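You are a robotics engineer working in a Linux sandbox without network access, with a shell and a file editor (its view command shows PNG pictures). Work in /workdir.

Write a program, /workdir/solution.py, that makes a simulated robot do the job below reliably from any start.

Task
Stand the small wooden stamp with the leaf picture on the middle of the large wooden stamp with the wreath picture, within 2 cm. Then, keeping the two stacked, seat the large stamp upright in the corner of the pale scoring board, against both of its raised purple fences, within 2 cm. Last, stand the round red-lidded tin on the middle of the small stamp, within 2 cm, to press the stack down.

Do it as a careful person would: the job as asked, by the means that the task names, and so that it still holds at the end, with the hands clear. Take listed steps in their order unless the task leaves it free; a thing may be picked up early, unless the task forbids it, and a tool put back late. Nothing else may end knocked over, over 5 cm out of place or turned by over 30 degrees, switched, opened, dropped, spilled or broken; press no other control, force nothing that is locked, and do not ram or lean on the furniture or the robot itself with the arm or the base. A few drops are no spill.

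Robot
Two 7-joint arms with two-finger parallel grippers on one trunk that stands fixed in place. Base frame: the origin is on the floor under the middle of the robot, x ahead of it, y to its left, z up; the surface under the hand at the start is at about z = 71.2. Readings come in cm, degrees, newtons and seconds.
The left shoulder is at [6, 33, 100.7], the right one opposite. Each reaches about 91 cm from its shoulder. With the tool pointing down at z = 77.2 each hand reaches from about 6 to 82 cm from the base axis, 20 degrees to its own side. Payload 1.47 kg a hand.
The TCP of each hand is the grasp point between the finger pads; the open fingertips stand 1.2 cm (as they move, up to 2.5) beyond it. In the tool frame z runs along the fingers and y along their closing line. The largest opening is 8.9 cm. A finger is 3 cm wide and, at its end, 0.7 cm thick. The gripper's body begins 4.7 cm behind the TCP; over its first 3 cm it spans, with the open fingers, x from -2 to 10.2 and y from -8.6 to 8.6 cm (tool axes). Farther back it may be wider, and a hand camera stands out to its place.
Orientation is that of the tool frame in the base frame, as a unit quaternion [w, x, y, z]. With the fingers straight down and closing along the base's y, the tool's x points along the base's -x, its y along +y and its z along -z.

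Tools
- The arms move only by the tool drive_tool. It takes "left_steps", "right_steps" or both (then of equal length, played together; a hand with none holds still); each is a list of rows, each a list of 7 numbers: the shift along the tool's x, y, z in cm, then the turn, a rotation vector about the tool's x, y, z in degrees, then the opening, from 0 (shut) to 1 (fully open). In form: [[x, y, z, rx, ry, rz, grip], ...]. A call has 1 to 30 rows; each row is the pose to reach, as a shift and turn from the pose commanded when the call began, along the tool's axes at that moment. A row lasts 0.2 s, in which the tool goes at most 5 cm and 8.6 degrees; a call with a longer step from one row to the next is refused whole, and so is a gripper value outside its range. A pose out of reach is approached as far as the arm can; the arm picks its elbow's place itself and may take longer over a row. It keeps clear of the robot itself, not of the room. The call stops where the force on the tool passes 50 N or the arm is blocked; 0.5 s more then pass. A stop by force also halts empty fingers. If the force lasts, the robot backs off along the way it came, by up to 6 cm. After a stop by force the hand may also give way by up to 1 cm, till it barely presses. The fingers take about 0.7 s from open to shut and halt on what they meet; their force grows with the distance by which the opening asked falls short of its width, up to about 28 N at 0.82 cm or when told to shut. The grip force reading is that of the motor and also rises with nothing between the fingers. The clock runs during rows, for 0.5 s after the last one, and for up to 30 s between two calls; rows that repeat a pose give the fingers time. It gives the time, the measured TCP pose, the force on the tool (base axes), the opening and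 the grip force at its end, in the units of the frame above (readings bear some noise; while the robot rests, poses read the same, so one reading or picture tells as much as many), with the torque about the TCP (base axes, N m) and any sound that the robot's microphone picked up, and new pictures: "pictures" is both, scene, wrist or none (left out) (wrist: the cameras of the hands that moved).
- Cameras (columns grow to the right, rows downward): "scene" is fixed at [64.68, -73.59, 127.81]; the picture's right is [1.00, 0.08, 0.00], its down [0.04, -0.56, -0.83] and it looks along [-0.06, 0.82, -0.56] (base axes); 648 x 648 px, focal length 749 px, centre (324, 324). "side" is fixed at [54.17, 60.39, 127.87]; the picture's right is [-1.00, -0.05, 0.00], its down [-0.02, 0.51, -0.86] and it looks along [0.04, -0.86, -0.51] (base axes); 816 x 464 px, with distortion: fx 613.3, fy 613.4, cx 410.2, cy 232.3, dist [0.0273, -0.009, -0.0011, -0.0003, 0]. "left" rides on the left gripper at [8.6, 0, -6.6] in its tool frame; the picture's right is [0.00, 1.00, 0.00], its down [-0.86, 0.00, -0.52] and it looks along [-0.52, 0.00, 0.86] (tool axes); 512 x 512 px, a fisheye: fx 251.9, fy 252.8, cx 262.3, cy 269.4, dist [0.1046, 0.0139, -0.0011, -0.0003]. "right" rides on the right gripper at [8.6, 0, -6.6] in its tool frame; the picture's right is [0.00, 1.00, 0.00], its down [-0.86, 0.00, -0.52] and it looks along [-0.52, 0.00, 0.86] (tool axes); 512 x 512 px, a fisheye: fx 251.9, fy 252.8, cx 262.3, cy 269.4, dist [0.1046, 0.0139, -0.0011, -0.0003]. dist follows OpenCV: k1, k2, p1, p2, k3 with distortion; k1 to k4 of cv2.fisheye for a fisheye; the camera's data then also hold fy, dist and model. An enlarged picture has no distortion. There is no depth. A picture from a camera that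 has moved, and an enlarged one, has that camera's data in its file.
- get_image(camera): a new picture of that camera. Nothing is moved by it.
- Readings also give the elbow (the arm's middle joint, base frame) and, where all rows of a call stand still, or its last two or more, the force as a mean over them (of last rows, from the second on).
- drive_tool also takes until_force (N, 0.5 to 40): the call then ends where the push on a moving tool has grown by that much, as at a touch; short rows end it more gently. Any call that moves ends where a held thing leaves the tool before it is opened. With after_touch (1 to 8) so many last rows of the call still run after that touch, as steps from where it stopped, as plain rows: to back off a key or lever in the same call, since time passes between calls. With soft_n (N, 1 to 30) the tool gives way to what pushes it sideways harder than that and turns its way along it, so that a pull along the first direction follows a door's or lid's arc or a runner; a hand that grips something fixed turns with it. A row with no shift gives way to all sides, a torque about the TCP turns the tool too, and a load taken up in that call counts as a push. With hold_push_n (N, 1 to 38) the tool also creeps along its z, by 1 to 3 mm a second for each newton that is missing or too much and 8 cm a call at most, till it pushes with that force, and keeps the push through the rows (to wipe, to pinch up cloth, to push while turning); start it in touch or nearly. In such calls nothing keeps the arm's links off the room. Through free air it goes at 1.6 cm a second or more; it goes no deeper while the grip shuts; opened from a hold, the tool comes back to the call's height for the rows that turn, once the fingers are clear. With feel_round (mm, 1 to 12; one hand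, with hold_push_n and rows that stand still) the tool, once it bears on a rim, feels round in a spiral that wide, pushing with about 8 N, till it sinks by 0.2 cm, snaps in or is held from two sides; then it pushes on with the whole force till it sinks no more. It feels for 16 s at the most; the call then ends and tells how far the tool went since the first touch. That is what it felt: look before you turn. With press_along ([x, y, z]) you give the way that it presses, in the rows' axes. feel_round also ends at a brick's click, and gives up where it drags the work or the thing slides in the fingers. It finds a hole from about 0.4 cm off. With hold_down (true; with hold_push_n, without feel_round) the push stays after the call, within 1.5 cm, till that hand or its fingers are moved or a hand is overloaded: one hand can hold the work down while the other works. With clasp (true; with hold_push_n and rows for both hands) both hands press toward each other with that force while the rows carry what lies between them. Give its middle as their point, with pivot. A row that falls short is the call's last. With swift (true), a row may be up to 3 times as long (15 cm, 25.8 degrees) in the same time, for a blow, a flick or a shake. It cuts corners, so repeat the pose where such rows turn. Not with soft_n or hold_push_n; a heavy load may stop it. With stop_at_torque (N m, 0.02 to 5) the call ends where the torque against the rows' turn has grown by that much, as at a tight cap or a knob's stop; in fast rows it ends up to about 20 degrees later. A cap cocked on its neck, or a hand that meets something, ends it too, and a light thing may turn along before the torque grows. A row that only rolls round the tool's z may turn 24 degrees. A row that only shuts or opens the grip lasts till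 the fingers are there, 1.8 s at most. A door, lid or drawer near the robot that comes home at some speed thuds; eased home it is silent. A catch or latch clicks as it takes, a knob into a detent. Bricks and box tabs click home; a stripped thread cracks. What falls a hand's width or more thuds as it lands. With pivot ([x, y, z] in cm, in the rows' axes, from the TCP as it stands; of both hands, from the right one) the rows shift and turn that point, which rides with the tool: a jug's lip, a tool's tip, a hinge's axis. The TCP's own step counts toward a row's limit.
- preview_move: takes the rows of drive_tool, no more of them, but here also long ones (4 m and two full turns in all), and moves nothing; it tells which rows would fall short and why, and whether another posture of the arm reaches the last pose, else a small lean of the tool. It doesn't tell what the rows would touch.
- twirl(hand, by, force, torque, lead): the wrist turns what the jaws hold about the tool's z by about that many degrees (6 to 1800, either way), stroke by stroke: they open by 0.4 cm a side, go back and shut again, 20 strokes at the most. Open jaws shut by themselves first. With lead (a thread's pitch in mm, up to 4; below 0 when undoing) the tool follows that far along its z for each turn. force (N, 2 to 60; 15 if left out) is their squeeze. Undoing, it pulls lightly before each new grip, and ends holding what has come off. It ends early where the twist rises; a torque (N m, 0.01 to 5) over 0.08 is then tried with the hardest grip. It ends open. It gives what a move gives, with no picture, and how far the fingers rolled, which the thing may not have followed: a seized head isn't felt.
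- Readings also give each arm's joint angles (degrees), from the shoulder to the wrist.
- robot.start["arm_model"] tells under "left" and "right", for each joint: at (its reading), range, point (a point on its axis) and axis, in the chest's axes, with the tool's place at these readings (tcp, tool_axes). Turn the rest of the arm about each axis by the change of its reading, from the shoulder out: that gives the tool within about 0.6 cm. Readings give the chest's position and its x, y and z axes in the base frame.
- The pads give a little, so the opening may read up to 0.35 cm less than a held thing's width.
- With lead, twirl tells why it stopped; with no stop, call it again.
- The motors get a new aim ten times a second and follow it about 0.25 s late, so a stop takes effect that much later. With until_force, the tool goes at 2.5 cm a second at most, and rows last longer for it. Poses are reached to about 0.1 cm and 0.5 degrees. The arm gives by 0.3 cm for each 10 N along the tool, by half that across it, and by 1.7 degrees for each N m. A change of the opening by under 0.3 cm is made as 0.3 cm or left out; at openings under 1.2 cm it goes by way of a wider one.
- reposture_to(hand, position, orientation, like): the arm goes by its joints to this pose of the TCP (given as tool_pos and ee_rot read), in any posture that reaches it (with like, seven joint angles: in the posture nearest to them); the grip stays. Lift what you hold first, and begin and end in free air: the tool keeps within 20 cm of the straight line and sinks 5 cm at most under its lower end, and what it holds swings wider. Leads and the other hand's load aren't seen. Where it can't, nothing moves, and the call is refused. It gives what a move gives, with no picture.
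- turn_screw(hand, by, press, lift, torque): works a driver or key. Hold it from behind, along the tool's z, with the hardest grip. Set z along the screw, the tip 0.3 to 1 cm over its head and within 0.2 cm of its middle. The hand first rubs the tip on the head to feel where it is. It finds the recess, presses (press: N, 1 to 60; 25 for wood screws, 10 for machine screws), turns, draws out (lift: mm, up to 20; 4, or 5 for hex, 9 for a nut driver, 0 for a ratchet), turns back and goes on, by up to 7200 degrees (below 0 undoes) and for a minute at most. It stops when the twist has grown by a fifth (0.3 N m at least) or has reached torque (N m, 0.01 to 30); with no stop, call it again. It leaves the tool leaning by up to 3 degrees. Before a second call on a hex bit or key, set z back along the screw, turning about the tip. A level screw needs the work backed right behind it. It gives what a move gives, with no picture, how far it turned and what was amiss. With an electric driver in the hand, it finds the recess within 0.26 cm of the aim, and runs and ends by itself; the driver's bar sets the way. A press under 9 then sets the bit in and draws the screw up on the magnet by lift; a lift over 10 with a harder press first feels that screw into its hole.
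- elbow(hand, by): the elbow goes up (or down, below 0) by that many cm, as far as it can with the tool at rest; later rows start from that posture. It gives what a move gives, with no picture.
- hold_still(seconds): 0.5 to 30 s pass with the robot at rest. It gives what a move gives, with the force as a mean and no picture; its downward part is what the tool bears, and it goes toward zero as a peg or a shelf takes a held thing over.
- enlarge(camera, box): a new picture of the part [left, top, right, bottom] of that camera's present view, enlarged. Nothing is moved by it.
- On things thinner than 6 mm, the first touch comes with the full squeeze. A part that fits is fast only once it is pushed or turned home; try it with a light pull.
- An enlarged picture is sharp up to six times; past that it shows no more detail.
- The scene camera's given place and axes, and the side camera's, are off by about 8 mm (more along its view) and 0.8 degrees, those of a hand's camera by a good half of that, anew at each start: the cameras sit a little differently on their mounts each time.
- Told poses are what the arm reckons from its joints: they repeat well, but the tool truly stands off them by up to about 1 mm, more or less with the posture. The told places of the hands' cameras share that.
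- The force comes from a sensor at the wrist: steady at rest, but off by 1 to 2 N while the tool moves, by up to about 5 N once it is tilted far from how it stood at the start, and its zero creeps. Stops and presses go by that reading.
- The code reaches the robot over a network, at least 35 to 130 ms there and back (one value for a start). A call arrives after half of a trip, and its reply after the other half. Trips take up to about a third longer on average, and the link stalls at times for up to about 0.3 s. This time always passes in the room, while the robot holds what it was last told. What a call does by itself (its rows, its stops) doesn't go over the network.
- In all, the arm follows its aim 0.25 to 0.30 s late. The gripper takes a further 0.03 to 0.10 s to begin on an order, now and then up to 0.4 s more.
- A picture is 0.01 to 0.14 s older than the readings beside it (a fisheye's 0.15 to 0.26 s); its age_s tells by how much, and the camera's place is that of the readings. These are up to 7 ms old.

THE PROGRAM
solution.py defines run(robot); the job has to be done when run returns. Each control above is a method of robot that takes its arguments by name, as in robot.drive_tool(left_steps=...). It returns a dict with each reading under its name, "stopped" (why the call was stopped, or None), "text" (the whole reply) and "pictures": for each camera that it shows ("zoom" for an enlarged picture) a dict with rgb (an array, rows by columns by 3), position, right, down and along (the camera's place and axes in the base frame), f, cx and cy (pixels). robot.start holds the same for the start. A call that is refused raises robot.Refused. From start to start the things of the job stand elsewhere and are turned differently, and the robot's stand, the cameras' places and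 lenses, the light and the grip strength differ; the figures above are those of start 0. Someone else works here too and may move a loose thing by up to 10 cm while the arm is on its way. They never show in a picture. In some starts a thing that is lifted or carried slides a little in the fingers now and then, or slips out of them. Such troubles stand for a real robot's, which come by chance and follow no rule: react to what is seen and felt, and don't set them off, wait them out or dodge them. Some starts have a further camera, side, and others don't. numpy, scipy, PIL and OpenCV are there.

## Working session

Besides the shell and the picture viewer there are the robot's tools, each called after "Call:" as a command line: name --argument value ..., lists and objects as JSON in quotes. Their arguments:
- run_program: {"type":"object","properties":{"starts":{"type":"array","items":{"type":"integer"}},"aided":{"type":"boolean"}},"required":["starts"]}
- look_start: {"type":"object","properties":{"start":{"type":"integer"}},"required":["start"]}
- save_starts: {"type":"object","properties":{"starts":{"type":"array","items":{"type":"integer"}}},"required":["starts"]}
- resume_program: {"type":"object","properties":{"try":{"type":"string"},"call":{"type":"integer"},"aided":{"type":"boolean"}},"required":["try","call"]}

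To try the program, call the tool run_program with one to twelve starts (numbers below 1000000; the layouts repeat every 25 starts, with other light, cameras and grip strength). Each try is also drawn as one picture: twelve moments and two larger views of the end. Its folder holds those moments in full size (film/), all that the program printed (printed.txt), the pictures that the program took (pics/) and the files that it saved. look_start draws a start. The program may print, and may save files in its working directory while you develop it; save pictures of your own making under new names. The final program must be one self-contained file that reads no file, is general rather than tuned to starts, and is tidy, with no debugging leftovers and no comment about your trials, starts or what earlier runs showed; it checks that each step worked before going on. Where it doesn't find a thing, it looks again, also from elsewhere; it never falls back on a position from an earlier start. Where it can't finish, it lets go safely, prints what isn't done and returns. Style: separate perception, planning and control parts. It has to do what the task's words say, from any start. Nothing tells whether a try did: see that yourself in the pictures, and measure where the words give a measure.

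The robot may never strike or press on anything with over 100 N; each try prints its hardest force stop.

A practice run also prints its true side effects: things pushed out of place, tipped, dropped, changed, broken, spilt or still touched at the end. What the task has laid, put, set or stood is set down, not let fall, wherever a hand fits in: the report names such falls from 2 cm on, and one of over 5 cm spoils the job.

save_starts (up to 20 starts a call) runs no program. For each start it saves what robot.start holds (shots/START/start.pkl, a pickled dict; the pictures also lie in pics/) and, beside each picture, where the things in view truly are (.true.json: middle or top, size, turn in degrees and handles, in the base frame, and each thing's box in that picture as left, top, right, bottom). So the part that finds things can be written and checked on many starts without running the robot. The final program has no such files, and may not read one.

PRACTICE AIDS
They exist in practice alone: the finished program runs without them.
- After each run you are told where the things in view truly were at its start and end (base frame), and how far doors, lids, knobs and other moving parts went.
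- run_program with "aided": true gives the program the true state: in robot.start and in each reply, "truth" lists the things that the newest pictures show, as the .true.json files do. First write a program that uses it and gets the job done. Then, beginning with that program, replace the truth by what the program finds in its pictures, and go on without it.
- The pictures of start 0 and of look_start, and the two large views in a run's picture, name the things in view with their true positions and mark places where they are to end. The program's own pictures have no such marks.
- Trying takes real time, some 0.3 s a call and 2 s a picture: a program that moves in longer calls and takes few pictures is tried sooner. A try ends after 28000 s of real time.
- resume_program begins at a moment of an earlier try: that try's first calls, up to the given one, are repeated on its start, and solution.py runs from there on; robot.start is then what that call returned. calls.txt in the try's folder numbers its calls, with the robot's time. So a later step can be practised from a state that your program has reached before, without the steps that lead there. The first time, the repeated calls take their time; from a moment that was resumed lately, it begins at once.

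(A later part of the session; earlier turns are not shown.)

```bash
cd /workdir; ls -R runs/003_start0; cat runs/003_start0/calls.txt; grep -v "^left_\|^chest" runs/003_start0/printed.txt | cut -c1-1500
```

```text
runs/003_start0:
calls.txt
film
film.png
log.pkl
pics
printed.txt
solution.py

runs/003_start0/film:
00_0s.png
01_5s.png
02_10s.png
03_10s.png
04_12s.png
05_14s.png
06_16s.png
07_17s.png
08_18s.png
09_18s.png
10_21s.png
11_21s.png

runs/003_start0/pics:
000_left.json
000_left.png
000_right.json
000_right.png
000_scene.json
000_scene.png
000_side.json
000_side.png
002_right.json
002_right.png
004_right.json
004_right.png
005_right.json
005_right.png
005_scene.json
005_scene.png
013_right.json
013_right.png
013_scene.json
013_scene.png
014_zoom.json
014_zoom.png
015_right.json
015_right.png
015_scene.json
015_scene.png
016_side.json
016_side.png
017_right.json
017_right.png
017_scene.json
017_scene.png
018_right.json
018_right.png
018_scene.json
018_scene.png
019_right.json
019_right.png
019_scene.json
019_scene.png
020_side.json
020_side.png
021_right.json
021_right.png
021_scene.json
021_scene.png
1 2.3 s drive_tool
2 5.3 s drive_tool
3 8.5 s drive_tool
4 10.0 s drive_tool
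5 10.1 s preview_move
6 10.2 s preview_move
7 10.3 s preview_move
8 10.3 s preview_move
9 10.4 s preview_move
10 10.5 s preview_move
11 10.6 s preview_move
12 12.2 s drive_tool
13 12.4 s enlarge
14 13.8 s drive_tool
15 13.9 s get_image
16 15.6 s drive_tool
17 17.0 s drive_tool
18 18.3 s drive_tool
19 18.4 s get_image
20 21.2 s drive_tool
[{'name': 'leaf stamp', 'centre': [56.5, 5.8, 72.4], 'size': [3.6, 3.6, 2.4], 'yaw': 139.0, 'tilt': 0, 'foot_top_z': [71.2, 73.6]}, {'name': 'wreath stamp', 'centre': [56.7, -4.0, 72.4], 'size': [4.6, 4.6, 2.4], 'yaw': -141.0, 'tilt': 0, 'foot_top_z': [71.2, 73.6]}, {'name': 'scoring board face', 'top': [81.9, -5.0, 72.4], 'size': [15.4, 10.8], 'yaw': -90.0}, {'name': 'sealed brads tin', 'centre': [75.5, -25.7, 73.0], 'size': [6.2, 6.2, 3.7], 'yaw': 128.0, 'tilt': 0, 'foot_top_z': [71.2, 74.9]}, {'name': 'thick leather planner', 'centre': [68.5, -52.5, 75.4], 'size': [19.5, 24.5, 3.0], 'yaw': -93.0, 'tilt': 0, 'foot_top_z': [73.9, 76.9]}, {'name': 'thin leather planner', 'centre': [67.0, -53.0, 72.5], 'size': [20.5, 25.0, 2.7], 'yaw': -91.0, 'tilt': 0, 'foot_top_z': [71.2, 73.9]}, {'name': 'sealed ink pad', 'centre': [81.9, 20.0, 72.1], 'size': [7.7, 5.0, 1.8], 'yaw': -90.0, 'tilt': 0, 'foot_top_z': [71.2, 73.0]}, {'name': 'scoring board', 'centre': [81.9, -5.0, 72.0], 'size': [19.0, 14.0, 1.7], 'yaw': -90.0, 'tilt': 0, 'foot_top_z': [71.2, 72.9]}]
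GO left [38, 42, 100] 
 t: 2.3
right_tool_pos: [54.64, -23.94, 93.06]
right_ee_rot: [0.0, 0.0, 1.0, 0.0]
right_force: [0.1, 0.1, -0.2]
right_wrist_torque: [-0.02, 0.01, 0.01]
right_opening: 8.87
right_finger_force: 0.0
right_joint angles: [-59.8, 25.8, 78.8, 113.7, -28.4, 64.0, -148.8]
right_elbow: [17.31, -42.2, 126.59]
left joints allow a turn about the tool's z of: [50.0, -360.0]
GO right [55, -15, 98] 
 t: 5.3
right_tool_pos: [55.04, -14.97, 98.01]
right_ee_rot: [0.001, 0.708, 0.706, 0.002]
right_force: [-0.1, 0.3, 0.2]
right_wrist_torque: [-0.04, -0.02, 0.0]
right_opening: 8.87
right_finger_force: 0.0
right_joint angles: [-32.7, 16.9, 59.4, 102.9, -15.6, 68.8, -58.6]
right_elbow: [17.81, -35.2, 128.0]
right joints allow a turn about the tool's z of: [240.0, -140.0]
GO right [55, -10, 98] 
 t: 8.5
right_tool_pos: [54.99, -9.98, 98.05]
right_ee_rot: [-0.001, 1.0, 0.002, -0.002]
right_force: [0.2, 0.6, 0.0]
right_wrist_torque: [-0.09, 0.03, 0.01]
right_opening: 8.87
right_finger_force: 0.1
right_joint angles: [-14.6, 18.2, 45.8, 97.7, -13.6, 70.1, 34.3]
right_elbow: [19.2, -32.51, 127.41]
right joints allow a turn about the tool's z of: [140.0, -230.0]
GO right [58, -6, 95] 
 t: 10.0
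right_tool_pos: [57.98, -6.04, 94.91]
right_ee_rot: [0.002, 0.966, -0.001, 0.258]
right_force: [-0.5, 1.1, -0.5]
right_wrist_torque: [-0.14, -0.1, -0.07]
right_opening: 8.87
right_finger_force: 0.0
right_joint angles: [-7.1, 11.4, 39.2, 117.8, -41.9, 33.7, 61.5]
right_elbow: [16.1, -30.9, 128.59]
right joints allow a turn about the tool's z of: [110.0, -250.0]
PREV [84.3, 0.4, 75.7] {'stopped': None, 'text': 'right hand would fall short: row 1 (row 1: the arm is stretched; short by 3.2 cm and 0.0 degrees; no clear posture reaches the last pose from here)', 'right hand would fall short': 'row 1 (row 1: the arm is stretched; short by 3.2 cm and 0.0 degrees; no clear posture reaches the last pose from here)', 'truth': [{'name': 'leaf stamp', 'centre': [56.5, 5.8, 72.4], 'size': [3.6, 3.6, 2.4], 'yaw': 139.0, 'tilt': 0, 'foot_top_z': [71.2, 73.6]}, {'name': 'wreath stamp', 'centre': [56.7, -4.0, 72.4], 'size': [4.6, 4.6, 2.4], 'yaw': -141.0, 'tilt': 0, 'foot_top_z': [71.2, 73.6]}, {'name': 'scoring board face', 'top': [81.9, -5.0, 72.4], 'size': [15.4, 10.8], 'yaw': -90.0}, {'name': 'sealed brads tin', 'centre': [75.5, -25.7, 73.0], 'size': [6.2, 6.2, 3.7], 'yaw': 128.0, 'tilt': 0, 'foot_top_z': [71.2, 74.9]}, {'name': 'scoring board', 'centre': [81.9, -5.0, 72.0], 'size': [19.0, 14.0, 1.7], 'yaw': -90.0, 'tilt': 0, 'foot_top_z': [71.2, 72.9]}, {'name': 'sealed ink pad', 'centre': [81.9, 20.0, 72.1], 'size': [7.7, 5.0, 1.8], 'yaw': -90.0, 'tilt': 0, 'foot_top_z': [71.2, 73.0]}], 'pictures': {}}
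PREV [84.3, 0.4, 75.7] {'stopped': None, 'text': 'right hand would fall short: row 1 (row 1: the arm is stretched; short by 0.8 cm and 0.0 degrees; no clear posture reaches the last pose from here)', 'right hand would fall short': 'row 1 (row 1: the arm is stretched; short by 0.8 cm and 0.0 degrees; no clear posture reaches the last pose from here)', 'truth': [{'name': 'leaf stamp', 'centre': [56.5, 5.8, 72.4], 'size': [3.6, 3.6, 2.4], 'yaw': 139.0, 'tilt': 0, 'foot_top_z': [71.2, 73.6]}, {'name': 'wreath stamp', 'centre': [56.7, -4.0, 72.4], 'size': [4.6, 4.6, 2.4], 'yaw': -141.0, 'tilt': 0, 'foot_top_z': [71.2, 73.6]}, {'name': 'scoring board face', 'top': [81.9, -5.0, 72.4], 'size': [15.4, 10.8], 'yaw': -90.0}, {'name': 'sealed brads tin', 'centre': [75.5, -25.7, 73.0], 'size': [6.2, 6.2, 3.7], 'yaw': 128.0, 'tilt': 0, 'foot_top_z': [71.2, 74.9]}, {'name': 'scoring board', 'centre': [81.9, -5.0, 72.0], 'size': [19.0, 14.0, 1.7], 'yaw': -90.0, 'tilt': 0, 'foot_top_z': [71.2, 72.9]}, {'name': 'sealed ink pad', 'centre': [81.9, 20.0, 72.1], 'size': [7.7, 5.0, 1.8], 'yaw': -90.0, 'tilt': 0, 'foot_top_z': [71.2, 73.0]}], 'pictures': {}}
PREV [84.3, 0.4, 75.7] {'stopped': None, 'text': 'every row is in reach', 'every row is in reach': '', 'truth': [{'name': 'leaf stamp', 'centre': [56.5, 5.8, 72.4], 'size': [3.6, 3.6, 2.4], 'yaw': 139.0, 'tilt': 0, 'foot_top_z': [71.2, 73.6]}, {'name': 'wreath stamp', 'centre': [56.7, -4.0, 72.4], 'size': [4.6, 4.6, 2.4], 'yaw': -141.0, 'tilt': 0, 'foot_top_z': [71.2, 73.6]}, {'name': 'scoring board face', 'top': [81.9, -5.0, 72.4], 'size': [15.4, 10.8], 'yaw': -90.0}, {'name': 'sealed brads tin', 'centre': [75.5, -25.7, 73.0], 'size': [6.2, 6.2, 3.7], 'yaw': 128.0, 'tilt': 0, 'foot_top_z': [71.2, 74.9]}, {'name': 'scoring board', 'centre':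 [81.9, -5.0, 72.0], 'size': [19.0, 14.0, 1.7], 'yaw': -90.0, 'tilt': 0, 'foot_top_z': [71.2, 72.9]}, {'name': 'sealed ink pad', 'centre': [81.9, 20.0, 72.1], 'size': [7.7, 5.0, 1.8], 'yaw': -90.0, 'tilt': 0, 'foot_top_z': [71.2, 73.0]}], 'pictures': {}}
PREV [84.3, 0.4, 75.7] {'stopped': None, 'text': 'every row is in reach', 'every row is in reach': '', 'truth': [{'name': 'leaf stamp', 'centre': [56.5, 5.8, 72.4], 'size': [3.6, 3.6, 2.4], 'yaw': 139.0, 'tilt': 0, 'foot_top_z': [71.2, 73.6]}, {'name': 'wreath stamp', 'centre': [56.7, -4.0, 72.4], 'size': [4.6, 4.6, 2.4], 'yaw': -141.0, 'tilt': 0, 'foot_top_z': [71.2, 73.6]}, {'name': 'scoring board face', 'top': [81.9, -5.0, 72.4], 'size': [15.4, 10.8], 'yaw': -90.0}, {'name': 'sealed brads tin', 'centre': [75.5, -25.7, 73.0], 'size': [6.2, 6.2, 3.7], 'yaw': 128.0, 'tilt': 0, 'foot_top_z': [71.2, 74.9]}, {'name': 'scoring board', 'centre': [81.9, -5.0, 72.0], 'size': [19.0, 14.0, 1.7], 'yaw': -90.0, 'tilt': 0, 'foot_top_z': [71.2, 72.9]}, {'name': 'sealed ink pad', 'centre': [81.9, 20.0, 72.1], 'size': [7.7, 5.0, 1.8], 'yaw': -90.0, 'tilt': 0, 'foot_top_z': [71.2, 73.0]}], 'pictures': {}}
PREV [84.3, 0.4, 75.7] {'stopped': None, 'text': 'every row is in reach', 'every row is in reach': '', 'truth': [{'name': 'leaf stamp', 'centre': [56.5, 5.8, 72.4], 'size': [3.6, 3.6, 2.4], 'yaw': 139.0, 'tilt': 0, 'foot_top_z': [71.2, 73.6]}, {'name': 'wreath stamp', 'centre': [56.7, -4.0, 72.4], 'size': [4.6, 4.6, 2.4], 'yaw': -141.0, 'tilt': 0, 'foot_top_z': [71.2, 73.6]}, {'name': 'scoring board face', 'top': [81.9, -5.0, 72.4], 'size': [15.4, 10.8], 'yaw': -90.0}, {'name': 'sealed brads tin', 'centre': [75.5, -25.7, 73.0], 'size': [6.2, 6.2, 3.7], 'yaw': 128.0, 'tilt': 0, 'foot_top_z': [71.2, 74.9]}, {'name': 'scoring board', 'centre':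 [81.9, -5.0, 72.0], 'size': [19.0, 14.0, 1.7], 'yaw': -90.0, 'tilt': 0, 'foot_top_z': [71.2, 72.9]}, {'name': 'sealed ink pad', 'centre': [81.9, 20.0, 72.1], 'size': [7.7, 5.0, 1.8], 'yaw': -90.0, 'tilt': 0, 'foot_top_z': [71.2, 73.0]}], 'pictures': {}}
PREV [84.3, 0.4, 75.7] {'stopped': None, 'text': 'every row is in reach', 'every row is in reach': '', 'truth': [{'name': 'leaf stamp', 'centre': [56.5, 5.8, 72.4], 'size': [3.6, 3.6, 2.4], 'yaw': 139.0, 'tilt': 0, 'foot_top_z': [71.2, 73.6]}, {'name': 'wreath stamp', 'centre': [56.7, -4.0, 72.4], 'size': [4.6, 4.6, 2.4], 'yaw': -141.0, 'tilt': 0, 'foot_top_z': [71.2, 73.6]}, {'name': 'scoring board face', 'top': [81.9, -5.0, 72.4], 'size': [15.4, 10.8], 'yaw': -90.0}, {'name': 'sealed brads tin', 'centre': [75.5, -25.7, 73.0], 'size': [6.2, 6.2, 3.7], 'yaw': 128.0, 'tilt': 0, 'foot_top_z': [71.2, 74.9]}, {'name': 'scoring board', 'centre': [81.9, -5.0, 72.0], 'size': [19.0, 14.0, 1.7], 'yaw': -90.0, 'tilt': 0, 'foot_top_z': [71.2, 72.9]}, {'name': 'sealed ink pad', 'centre': [81.9, 20.0, 72.1], 'size': [7.7, 5.0, 1.8], 'yaw': -90.0, 'tilt': 0, 'foot_top_z': [71.2, 73.0]}], 'pictures': {}}
PREV [84.3, 0.4, 75.7] {'stopped': None, 'text': 'every row is in reach', 'every row is in reach': '', 'truth': [{'name': 'leaf stamp', 'centre': [56.5, 5.8, 72.4], 'size': [3.6, 3.6, 2.4], 'yaw': 139.0, 'tilt': 0, 'foot_top_z': [71.2, 73.6]}, {'name': 'wreath stamp', 'centre': [56.7, -4.0, 72.4], 'size': [4.6, 4.6, 2.4], 'yaw': -141.0, 'tilt': 0, 'foot_top_z': [71.2, 73.6]}, {'name': 'scoring board face', 'top': [81.9, -5.0, 72.4], 'size': [15.4, 10.8], 'yaw': -90.0}, {'name': 'sealed brads tin', 'centre': [75.5, -25.7, 73.0], 'size': [6.2, 6.2, 3.7], 'yaw': 128.0, 'tilt': 0, 'foot_top_z': [71.2, 74.9]}, {'name': 'scoring board', 'centre':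 [81.9, -5.0, 72.0], 'size': [19.0, 14.0, 1.7], 'yaw': -90.0, 'tilt': 0, 'foot_top_z': [71.2, 72.9]}, {'name': 'sealed ink pad', 'centre': [81.9, 20.0, 72.1], 'size': [7.7, 5.0, 1.8], 'yaw': -90.0, 'tilt': 0, 'foot_top_z': [71.2, 73.0]}], 'pictures': {}}
GO right [54, 0, 80] 
 t: 12.2
right_tool_pos: [53.98, -0.05, 79.98]
right_ee_rot: [0.003, 0.966, -0.001, 0.258]
right_force: [-0.9, 0.5, -0.2]
right_wrist_torque: [-0.04, -0.11, -0.03]
right_opening: 8.87
right_finger_force: 0.1
right_joint angles: [9.3, 29.7, 29.4, 116.7, -74.3, 31.0, 96.9]
right_elbow: [23.8, -27.5, 123.91]
right joints allow a turn about the tool's z of: [80.0, -270.0]
2.21 times; it has an f, cx and cy of its own {'position': array([ 5.816e+01, -2.000e-02,  8.996e+01]), 'right': array([-0.0031, -1.    ,  0.0032]), 'down': array([-0.9998,  0.0032,  0.0211]), 'along': array([-0.0211, -0.0031, -0.9998]), 'f': 556.0, 'cx': 273.3, 'cy': 437.8, 'age_s': 0.221}
GO right [54, 0, 80] 
 t: 13.8
right_tool_pos: [54.04, -0.02, 80.03]
right_ee_rot: [-0.004, 0.887, 0.002, 0.463]
right_force: [-1.3, 0.5, 0.6]
right_wrist_torque: [-0.03, -0.02, -0.05]
right_opening: 8.87
right_finger_force: 0.1
right_joint angles: [21.1, 28.6, 22.8, 123.0, -115.5, 44.5, 140.2]
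right_elbow: [22.29, -24.5, 124.11]
right joints allow a turn about the tool's z of: [40.0, -320.0]
taken
GO right [70, -3, 83] 
 t: 15.6
right_tool_pos: [69.98, -2.97, 83.0]
right_ee_rot: [0.0, 0.887, 0.0, 0.463]
right_force: [-1.3, 1.3, 0.3]
right_wrist_torque: [-0.1, -0.07, -0.14]
right_opening: 8.87
right_finger_force: 0.0
right_joint angles: [13.3, 40.7, 17.9, 97.5, -112.5, 31.4, 121.8]
right_elbow: [27.91, -26.19, 119.69]
right joints allow a turn about the tool's z of: [60.0, -310.0]
GO right [80, 0, 80] 
 t: 17.0
right_tool_pos: [79.96, -0.09, 79.94]
right_ee_rot: [0.002, 0.887, 0.0, 0.461]
right_force: [-0.9, 1.0, -0.4]
right_wrist_torque: [-0.07, -0.12, -0.1]
right_opening: 8.87
right_finger_force: 0.1
right_joint angles: [14.9, 63.4, 18.8, 65.3, -100.9, 29.5, 101.4]
right_elbow: [32.98, -24.11, 109.41]
right joints allow a turn about the tool's z of: [70.0, -270.0]
GO right [84.3, 0.4, 77] 
 t: 18.3
right_tool_pos: [84.33, 0.43, 77.03]
right_ee_rot: [-0.002, 0.887, -0.003, 0.461]
right_force: [-0.9, 0.9, 0.2]
right_wrist_torque: [-0.06, -0.05, -0.09]
right_opening: 4.64
right_finger_force: 0.1
right_joint angles: [16.5, 80.4, 22.3, 41.0, -93.0, 28.6, 86.0]
right_elbow: [33.9, -22.59, 100.79]
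right joints allow a turn about the tool's z of: [90.0, -260.0]
GO right [70, -20, 85] 
 t: 21.2
right_tool_pos: [70.11, -19.94, 85.05]
right_ee_rot: [0.0, 0.887, 0.0, 0.462]
right_force: [-1.4, 0.7, -0.1]
right_wrist_torque: [-0.05, -0.13, -0.08]
right_opening: 0.0
right_finger_force: 19.7
right_joint angles: [-2.5, 29.9, 14.3, 108.2, -135.8, 17.9, 137.0]
right_elbow: [25.1, -32.5, 123.6]
right joints allow a turn about the tool's z of: [110.0, -360.0]
```

View /workdir/runs/003_start0/film.png

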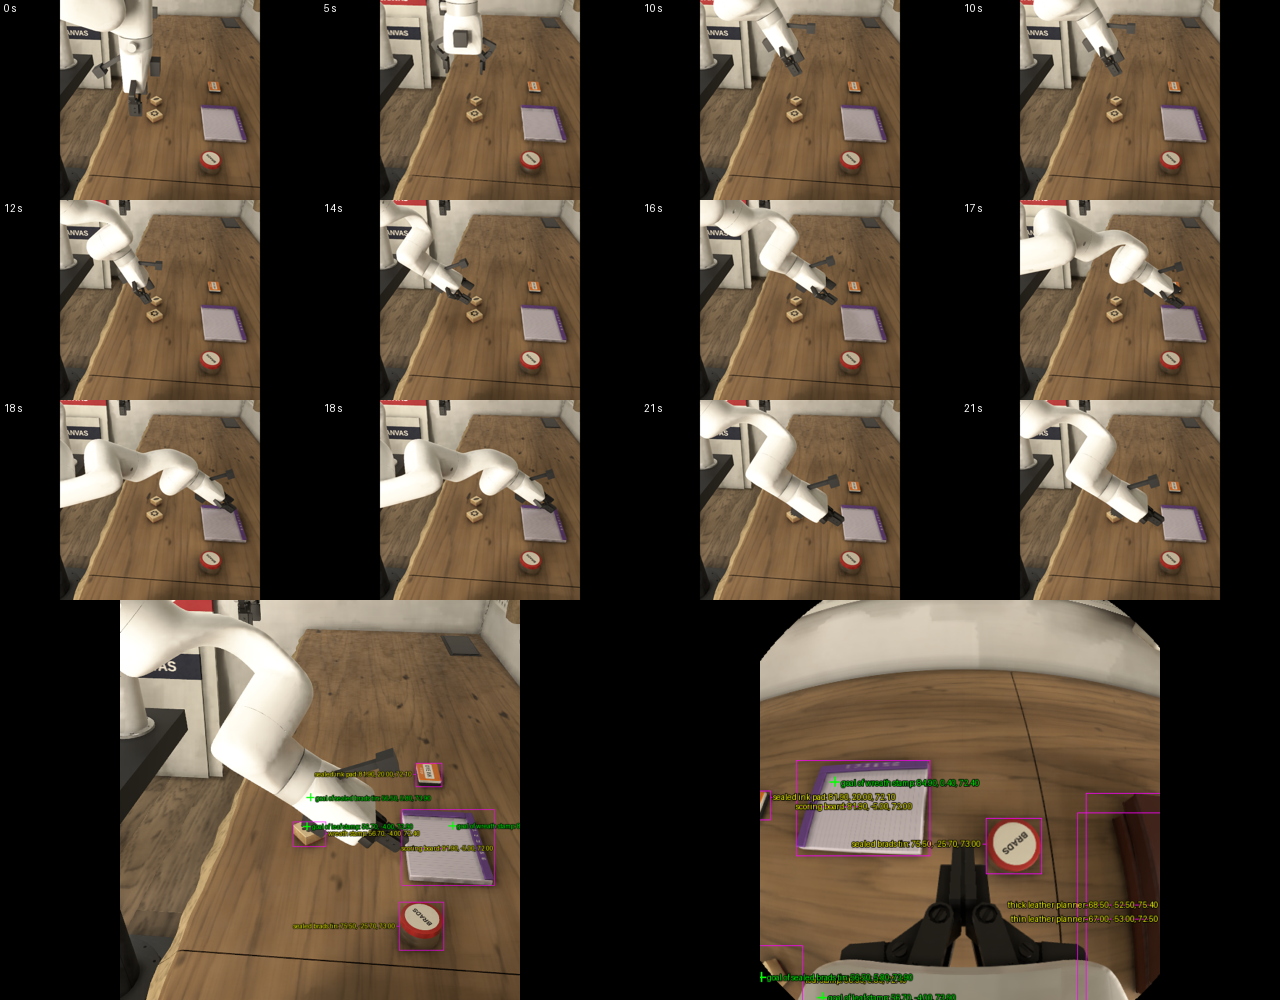

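```bash
cd /workdir; cat > dev/mont.py <<'EOF'
import sys,cv2,numpy as np
out,W,cols=sys.argv[1],int(sys.argv[2]),int(sys.argv[3]); ims=[]
for f in sys.argv[4:]:
    im=cv2.imread(f); h,w=im.shape[:2]; k=W/max(h,w)
    r=cv2.resize(im,None,fx=k,fy=k,interpolation=cv2.INTER_AREA if k<1 else cv2.INTER_CUBIC)[:W,:W]; o=np.zeros((W,W,3),np.uint8); o[:r.shape[0],:r.shape[1]]=r
    cv2.putText(o,f.split('/')[-1][:-4],(5,18),0,0.6,(0,255,255),2); ims.append(o)
while len(ims)%cols: ims.append(np.zeros_like(ims[0]))
cv2.imwrite(out,np.vstack([np.hstack(ims[i:i+cols]) for i in range(0,len(ims),cols)]))
EOF
P=runs/003_start0/pics; python3 dev/mont.py dev/m.png 600 3 $P/005_right.png $P/013_right.png $P/014_zoom.png $P/015_right.png $P/018_right.png $P/019_right.png
```

```text
(no output)
```

View /workdir/dev/m.png

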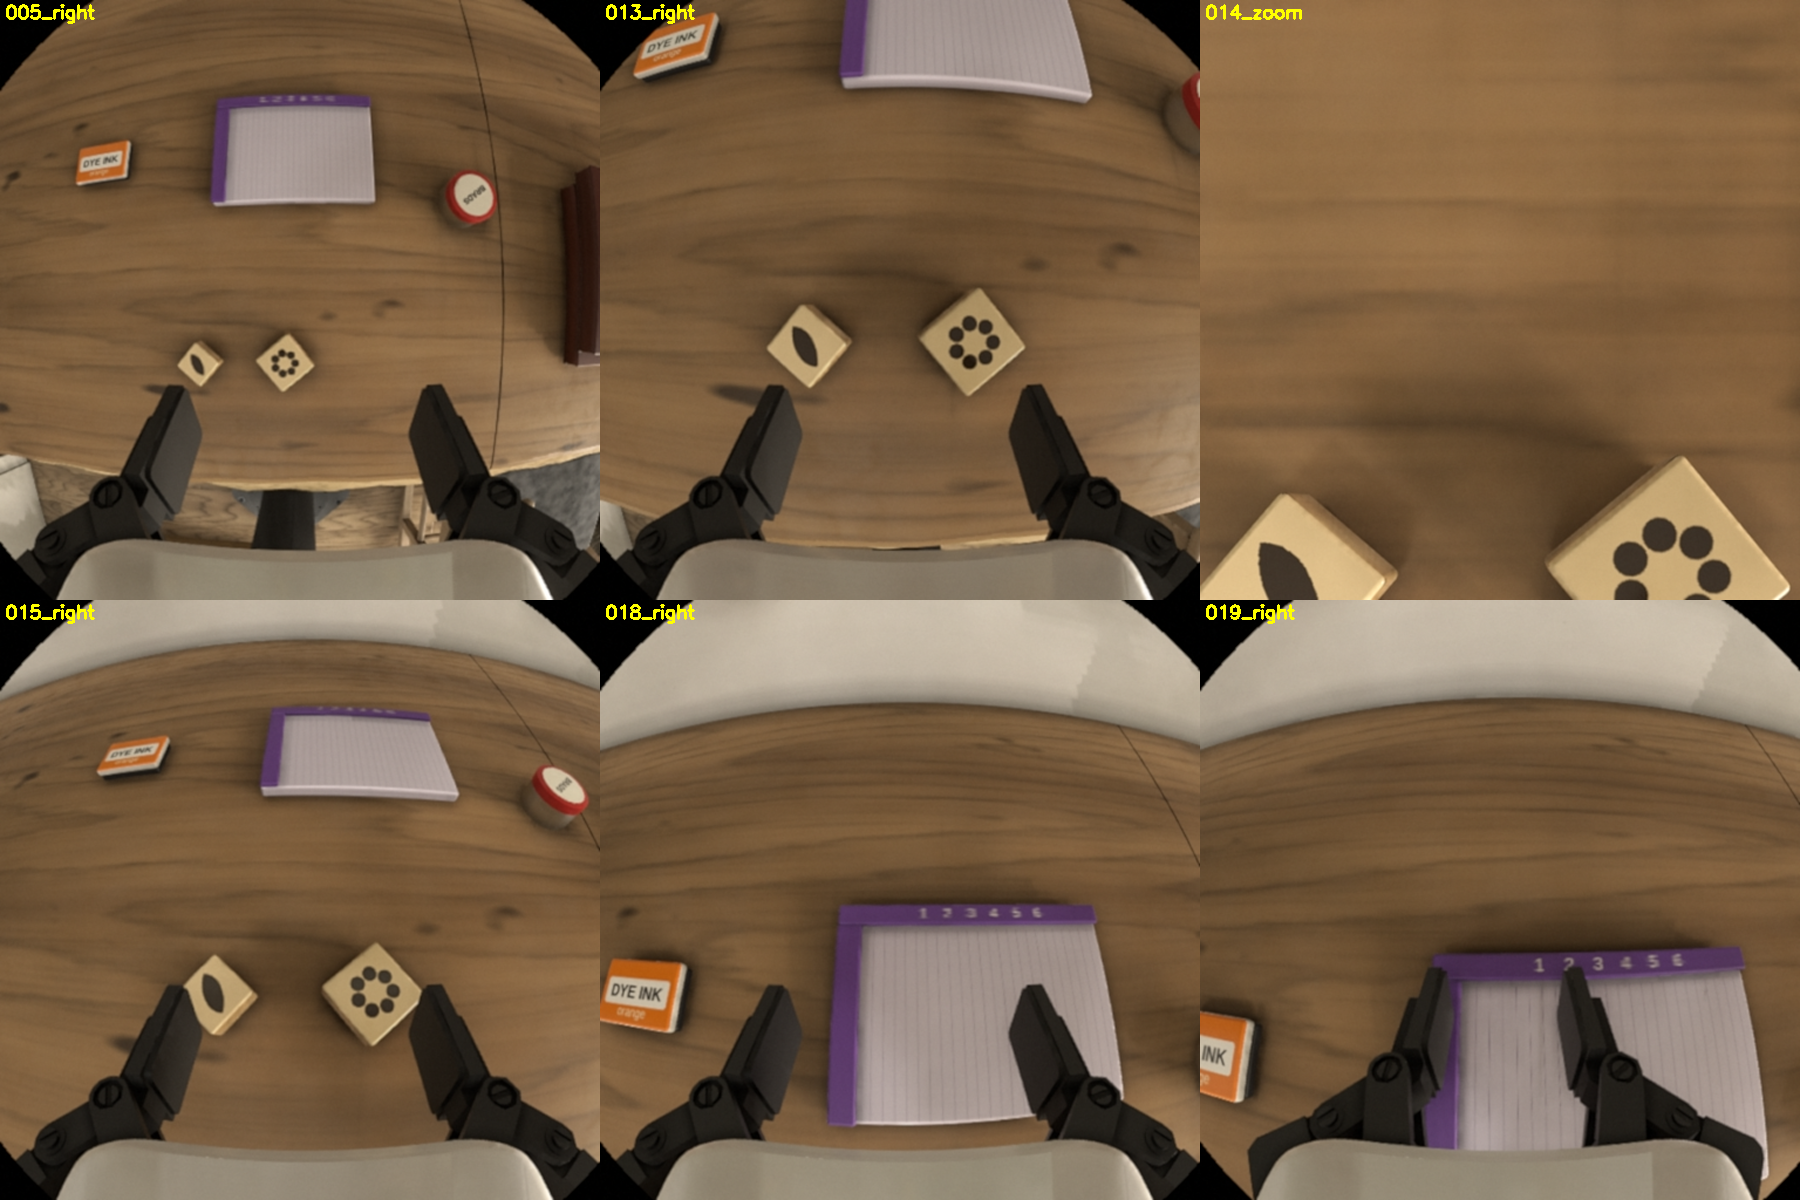

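```bash
cd /workdir; P=runs/003_start0/pics; python3 dev/mont.py dev/m.png 900 2 $P/016_side.png $P/020_side.png $P/015_scene.png $P/019_scene.png
cat > dev/cam.py <<'EOF'
import numpy as np, cv2
def project(p,X):
    X=np.asarray(X,float)-p['position']
    x,y,z=X@p['right'],X@p['down'],X@p['along']
    fy=p.get('fy',p['f'])
    if p.get('model')=='fisheye':
        r=np.hypot(x,y)+1e-12; t=np.arctan2(r,z); k=p['dist']; t2=t*t
        s=t*(1+t2*(k[0]+t2*(k[1]+t2*(k[2]+t2*k[3]))))/r
        u,v=x*s,y*s
    else:
        u,v=x/z,y/z
        if p.get('dist') is not None:
            k1,k2,p1,p2,k3=p['dist']; r2=u*u+v*v; g=1+r2*(k1+r2*(k2+r2*k3))
            u,v=u*g+2*p1*u*v+p2*(r2+2*u*u),v*g+p1*(r2+2*v*v)+2*p2*u*v
    return np.stack([p['f']*u+p['cx'],fy*v+p['cy']],-1)
def ortho(p,c,yaw,half,res):
    n=int(2*half/res); a=(np.arange(n)-(n-1)/2)*res
    U,V=np.meshgrid(a,-a); cs,sn=np.cos(np.radians(yaw)),np.sin(np.radians(yaw))
    X=np.stack([c[0]+cs*U-sn*V,c[1]+sn*U+cs*V,np.full_like(U,c[2])],-1)
    uv=project(p,X).astype(np.float32)
    return cv2.remap(p['rgb'],uv[...,0],uv[...,1],cv2.INTER_CUBIC)
EOF
cd dev; python3 - <<'EOF'
import pickle,cv2,numpy as np
from cam import *
log=pickle.load(open('../runs/003_start0/log.pkl','rb'))
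P=[r['pictures']['right'] for r in log if 'right' in r['pictures']]
print(len(P))
def grid(im,half,step):
    im=im.copy(); n=im.shape[0]; res=2*half/n
    for v in np.arange(-np.floor(half/step)*step,half,step):
        k=int(round(v/res+(n-1)/2)); 
        if 0<=k<n:
            im[k,::4]=(0,255,255); im[::4,k]=(0,255,255)
    return im
a=[grid(ortho(P[3],[56.5,5.8,73.6],139,3,0.01),3,1),grid(ortho(P[3],[56.7,-4,73.6],-141,3,0.01),3,1),grid(ortho(P[-1],[75.5,-25.7,74.9],128,4.5,0.015),4.5,1)]
b=[grid(ortho(P[6],[81.9,-5,72.9],-90,12,0.04),12,1),grid(ortho(P[2],[81.9,-5,72.9],-90,12,0.04),12,1),grid(ortho(P[-1],[81.9,-5,72.9],-90,12,0.04),12,1)]
cv2.imwrite('m2.png',np.vstack([np.hstack(a),np.hstack(b)])[...,::-1])
EOF
```

```text
9
```

View /workdir/dev/m.png

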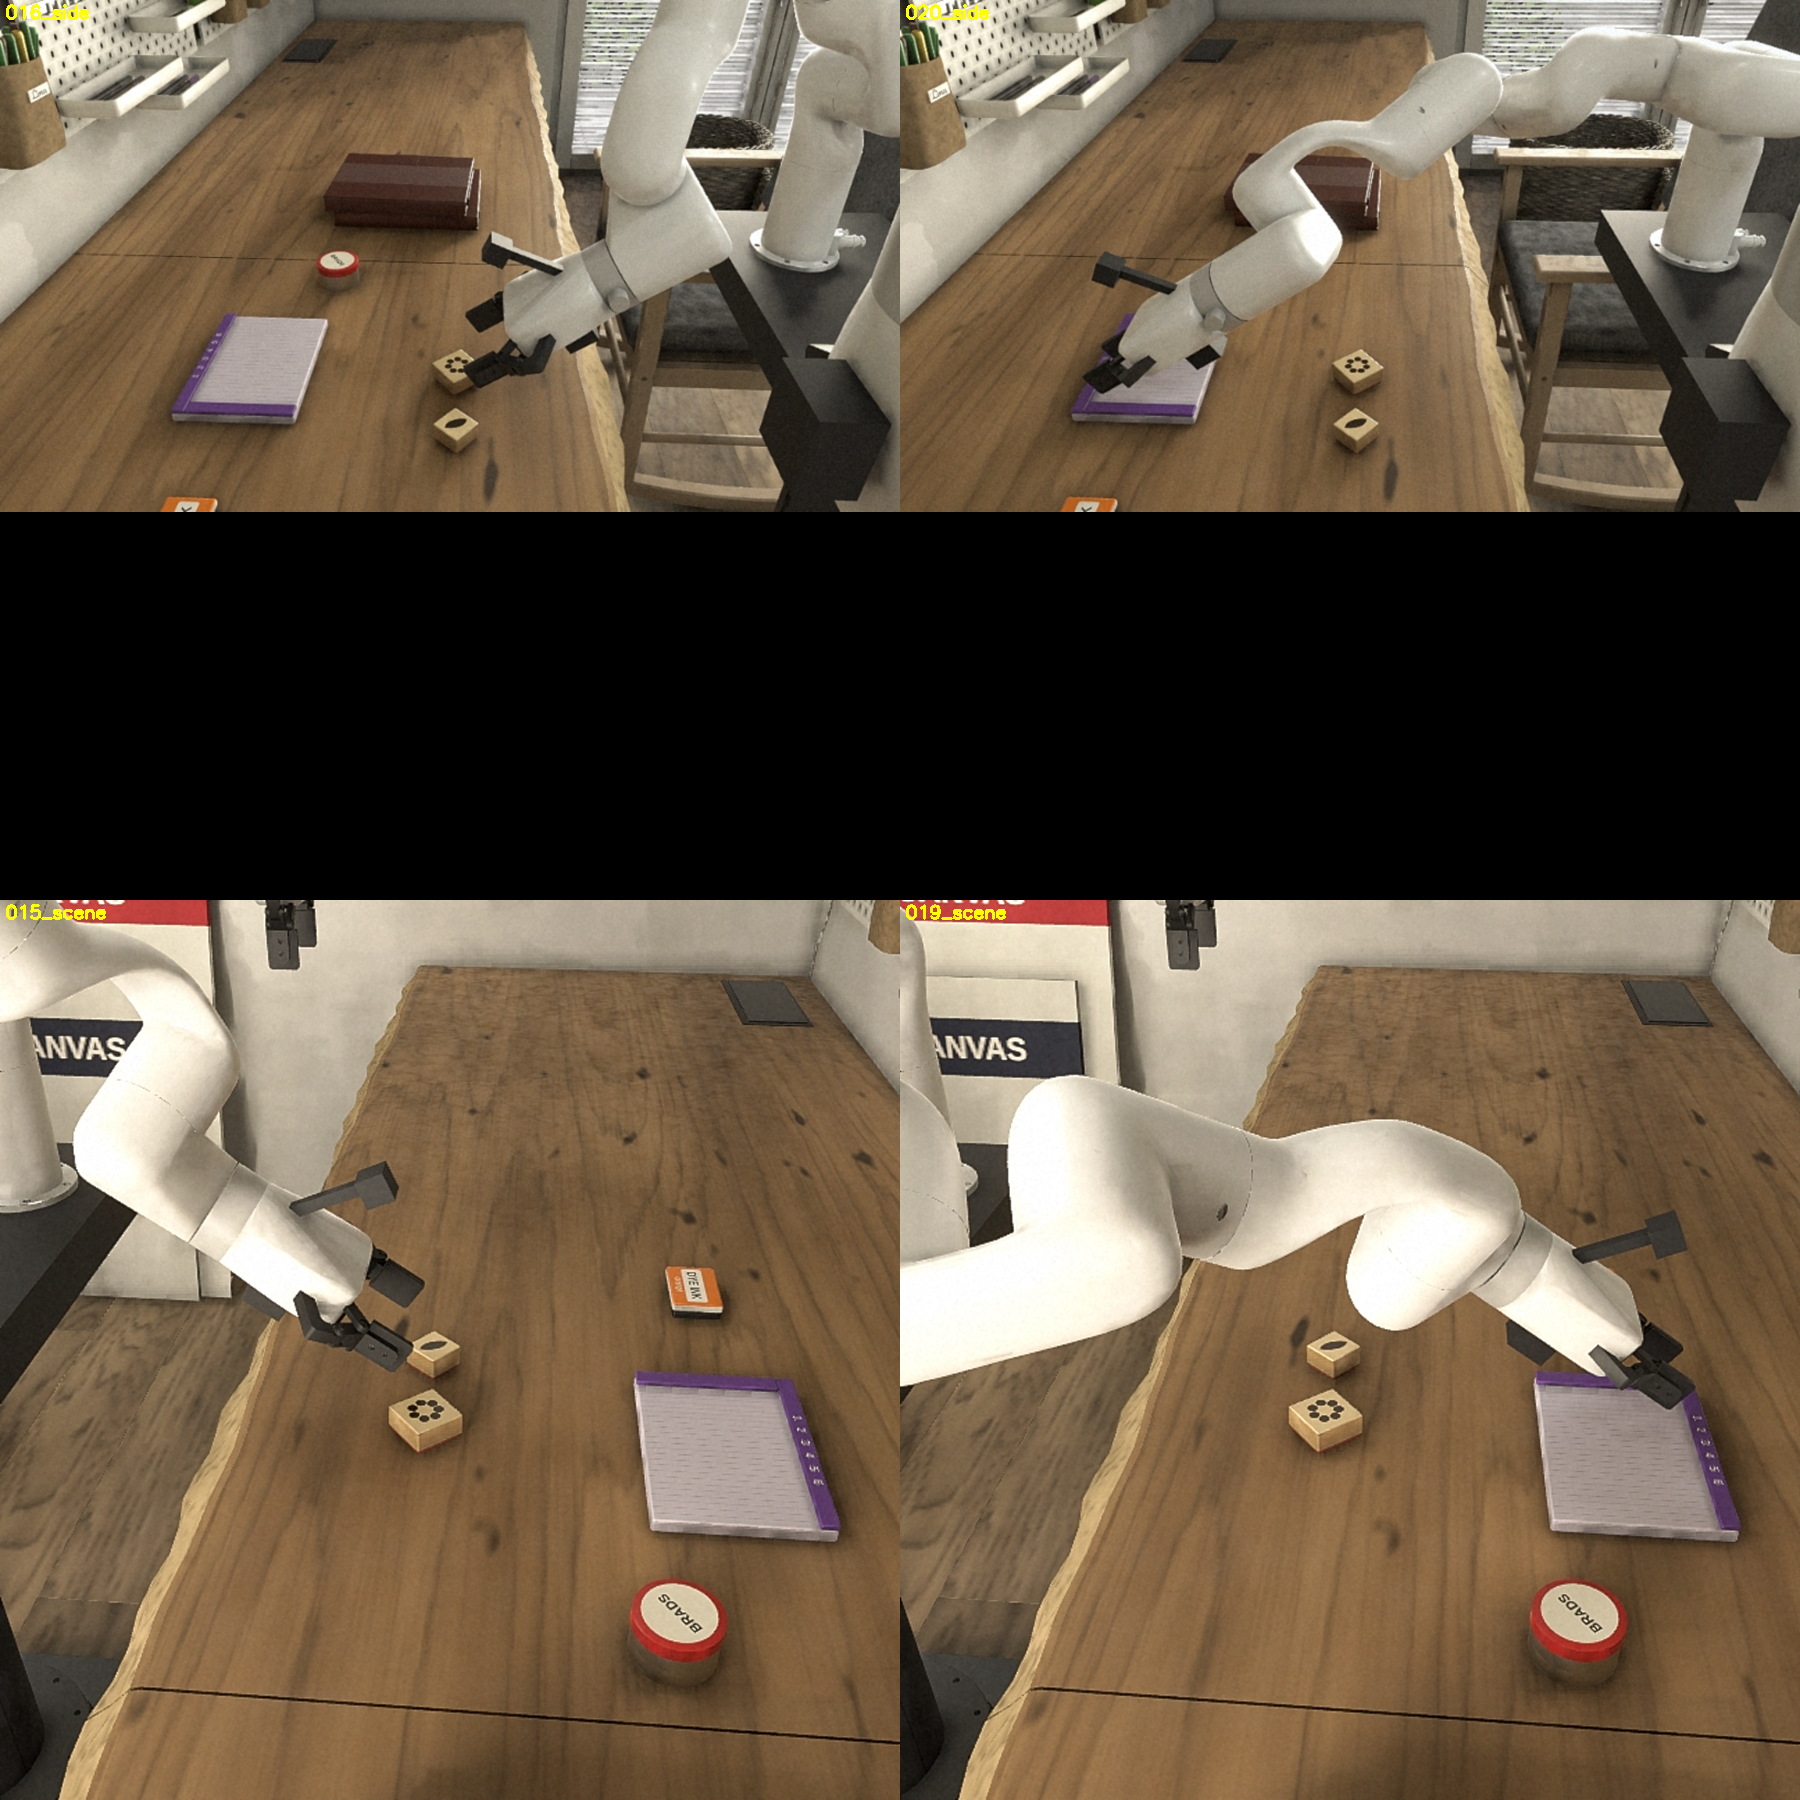

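View /workdir/dev/m2.png

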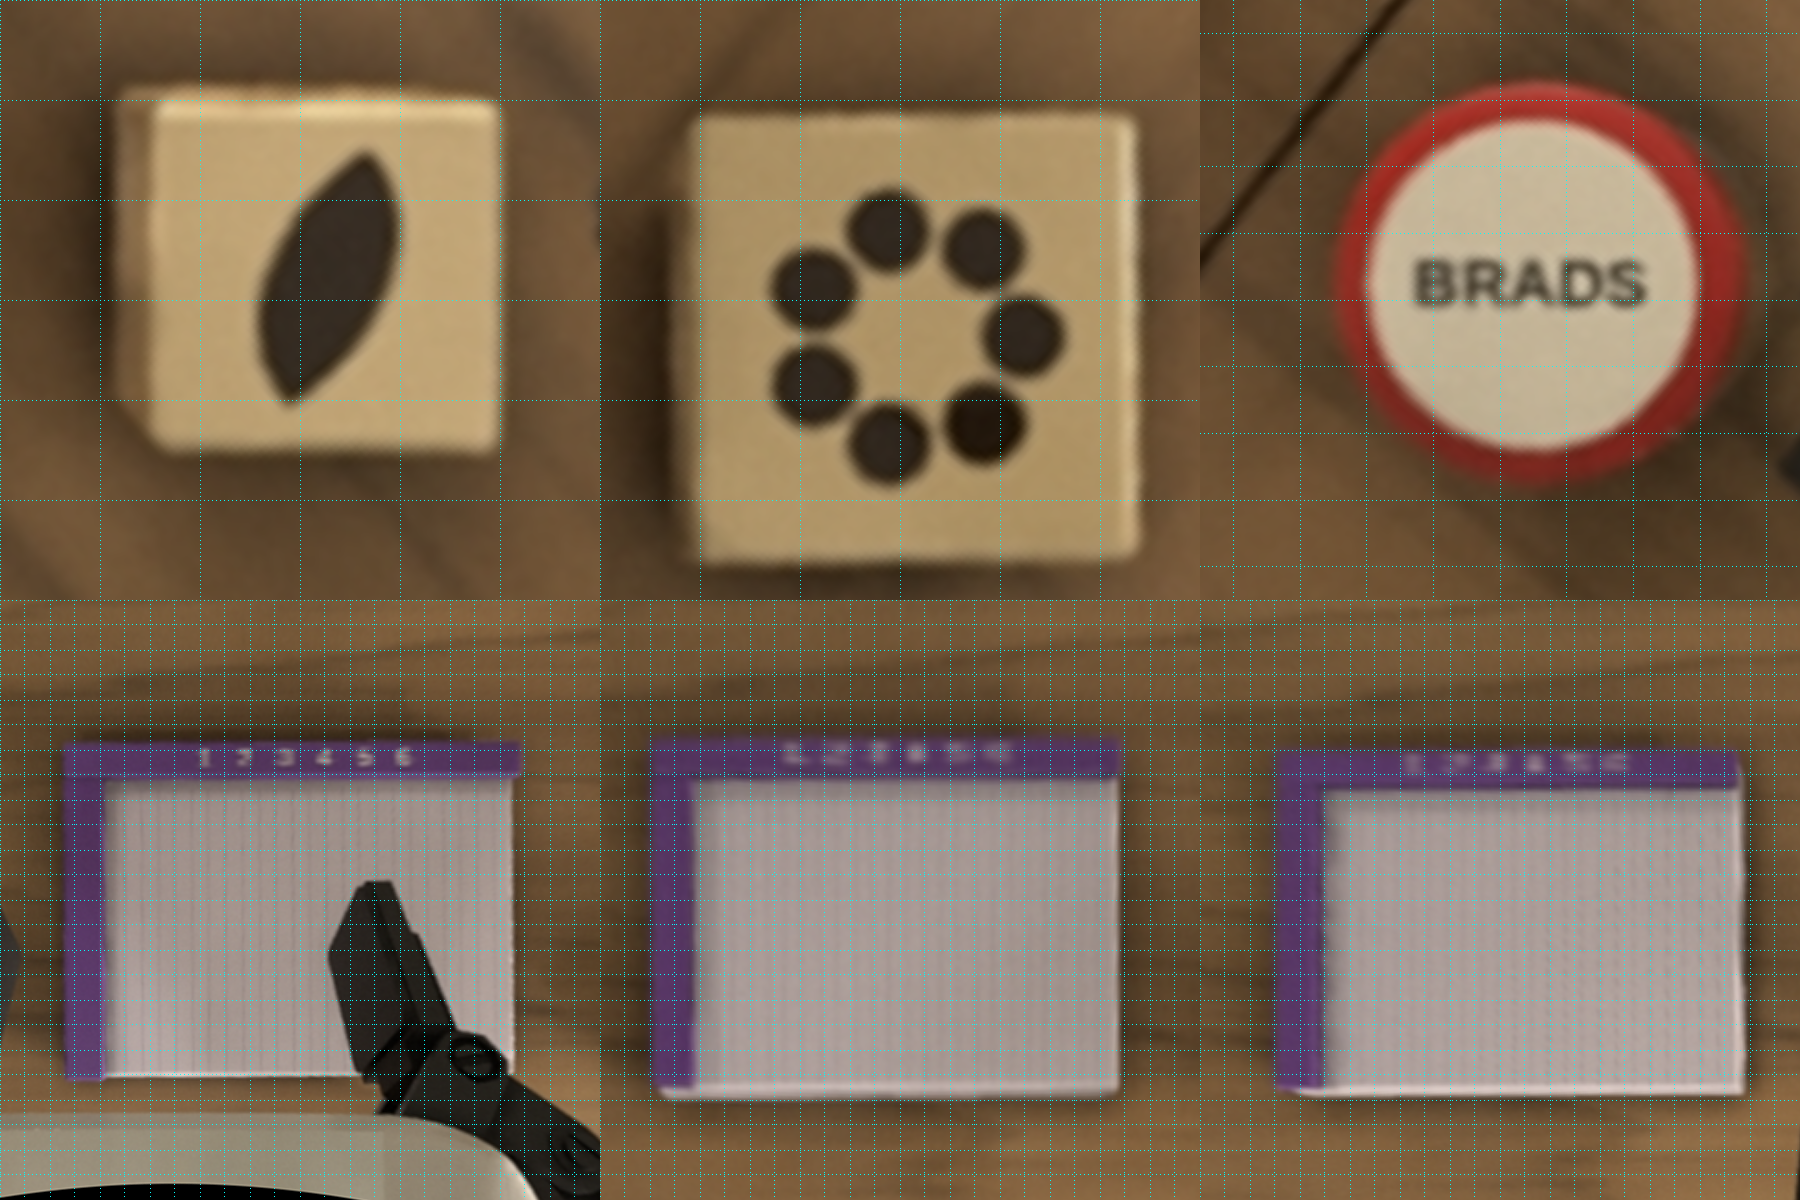

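```bash
cd /workdir/dev; python3 - <<'EOF'
import pickle,cv2,numpy as np,json,glob
from cam import *
from scipy.spatial.transform import Rotation as Ro
def rot(q): return Ro.from_quat([q[1],q[2],q[3],q[0]]).as_matrix()
def plane(p,o,ex,ey,xr,yr,res):
    U,V=np.meshgrid(np.arange(*xr,res),np.arange(*yr,res))
    X=o+U[...,None]*ex+V[...,None]*ey
    uv=project(p,X).astype(np.float32)
    im=cv2.remap(p['rgb'],uv[...,0],uv[...,1],cv2.INTER_CUBIC)
    for v in range(int(xr[0]),int(xr[1]),2): im[::3,int((v-xr[0])/res)]=(255,0,0) if v==0 else (0,200,255)
    for v in range(int(yr[0]),int(yr[1]),2): im[int((v-yr[0])/res),::3]=(255,0,0) if v==0 else (0,200,255)
    return im
st=pickle.load(open('../shots/0/start.pkl','rb'))
log=pickle.load(open('../runs/003_start0/log.pkl','rb'))
o=np.array(st['right_tool_pos']);R=rot(st['right_ee_rot'])
a=plane(st['pictures']['scene'],o,R[:,0],R[:,2],(-12,12),(-26,6),0.035)
r=log[3]; o=np.array(r['right_tool_pos']);R=rot(r['right_ee_rot'])
b=plane(r['pictures']['scene'],o,R[:,0],R[:,2],(-12,12),(-26,6),0.035)
st=pickle.load(open('../shots/4/start.pkl','rb'));o=np.array(st['right_tool_pos']);R=rot(st['right_ee_rot'])
c=plane(st['pictures']['scene'],o,R[:,1],R[:,2],(-12,12),(-26,6),0.035)
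cv2.imwrite('m.png',np.hstack([a,b,c])[...,::-1])
rows=[]
for name,half in (('leaf stamp',3.5),('wreath stamp',3.5)):
  ims=[]
  for s in range(24):
    st=pickle.load(open(f'../shots/{s}/start.pkl','rb'))
    th={t['name']:t for t in json.load(open(f'../shots/{s}/pics/000_scene.true.json'))['things']}
    t=th[name]; ims.append(cv2.resize(ortho(st['pictures']['scene'],[*t['centre'][:2],73.6],t['yaw'],4.5,0.06),(150,150)))
  rows+= [np.hstack(ims[:12]),np.hstack(ims[12:])]
cv2.imwrite('m2.png',np.vstack(rows)[...,::-1])
EOF
```

```text
(no output)
```

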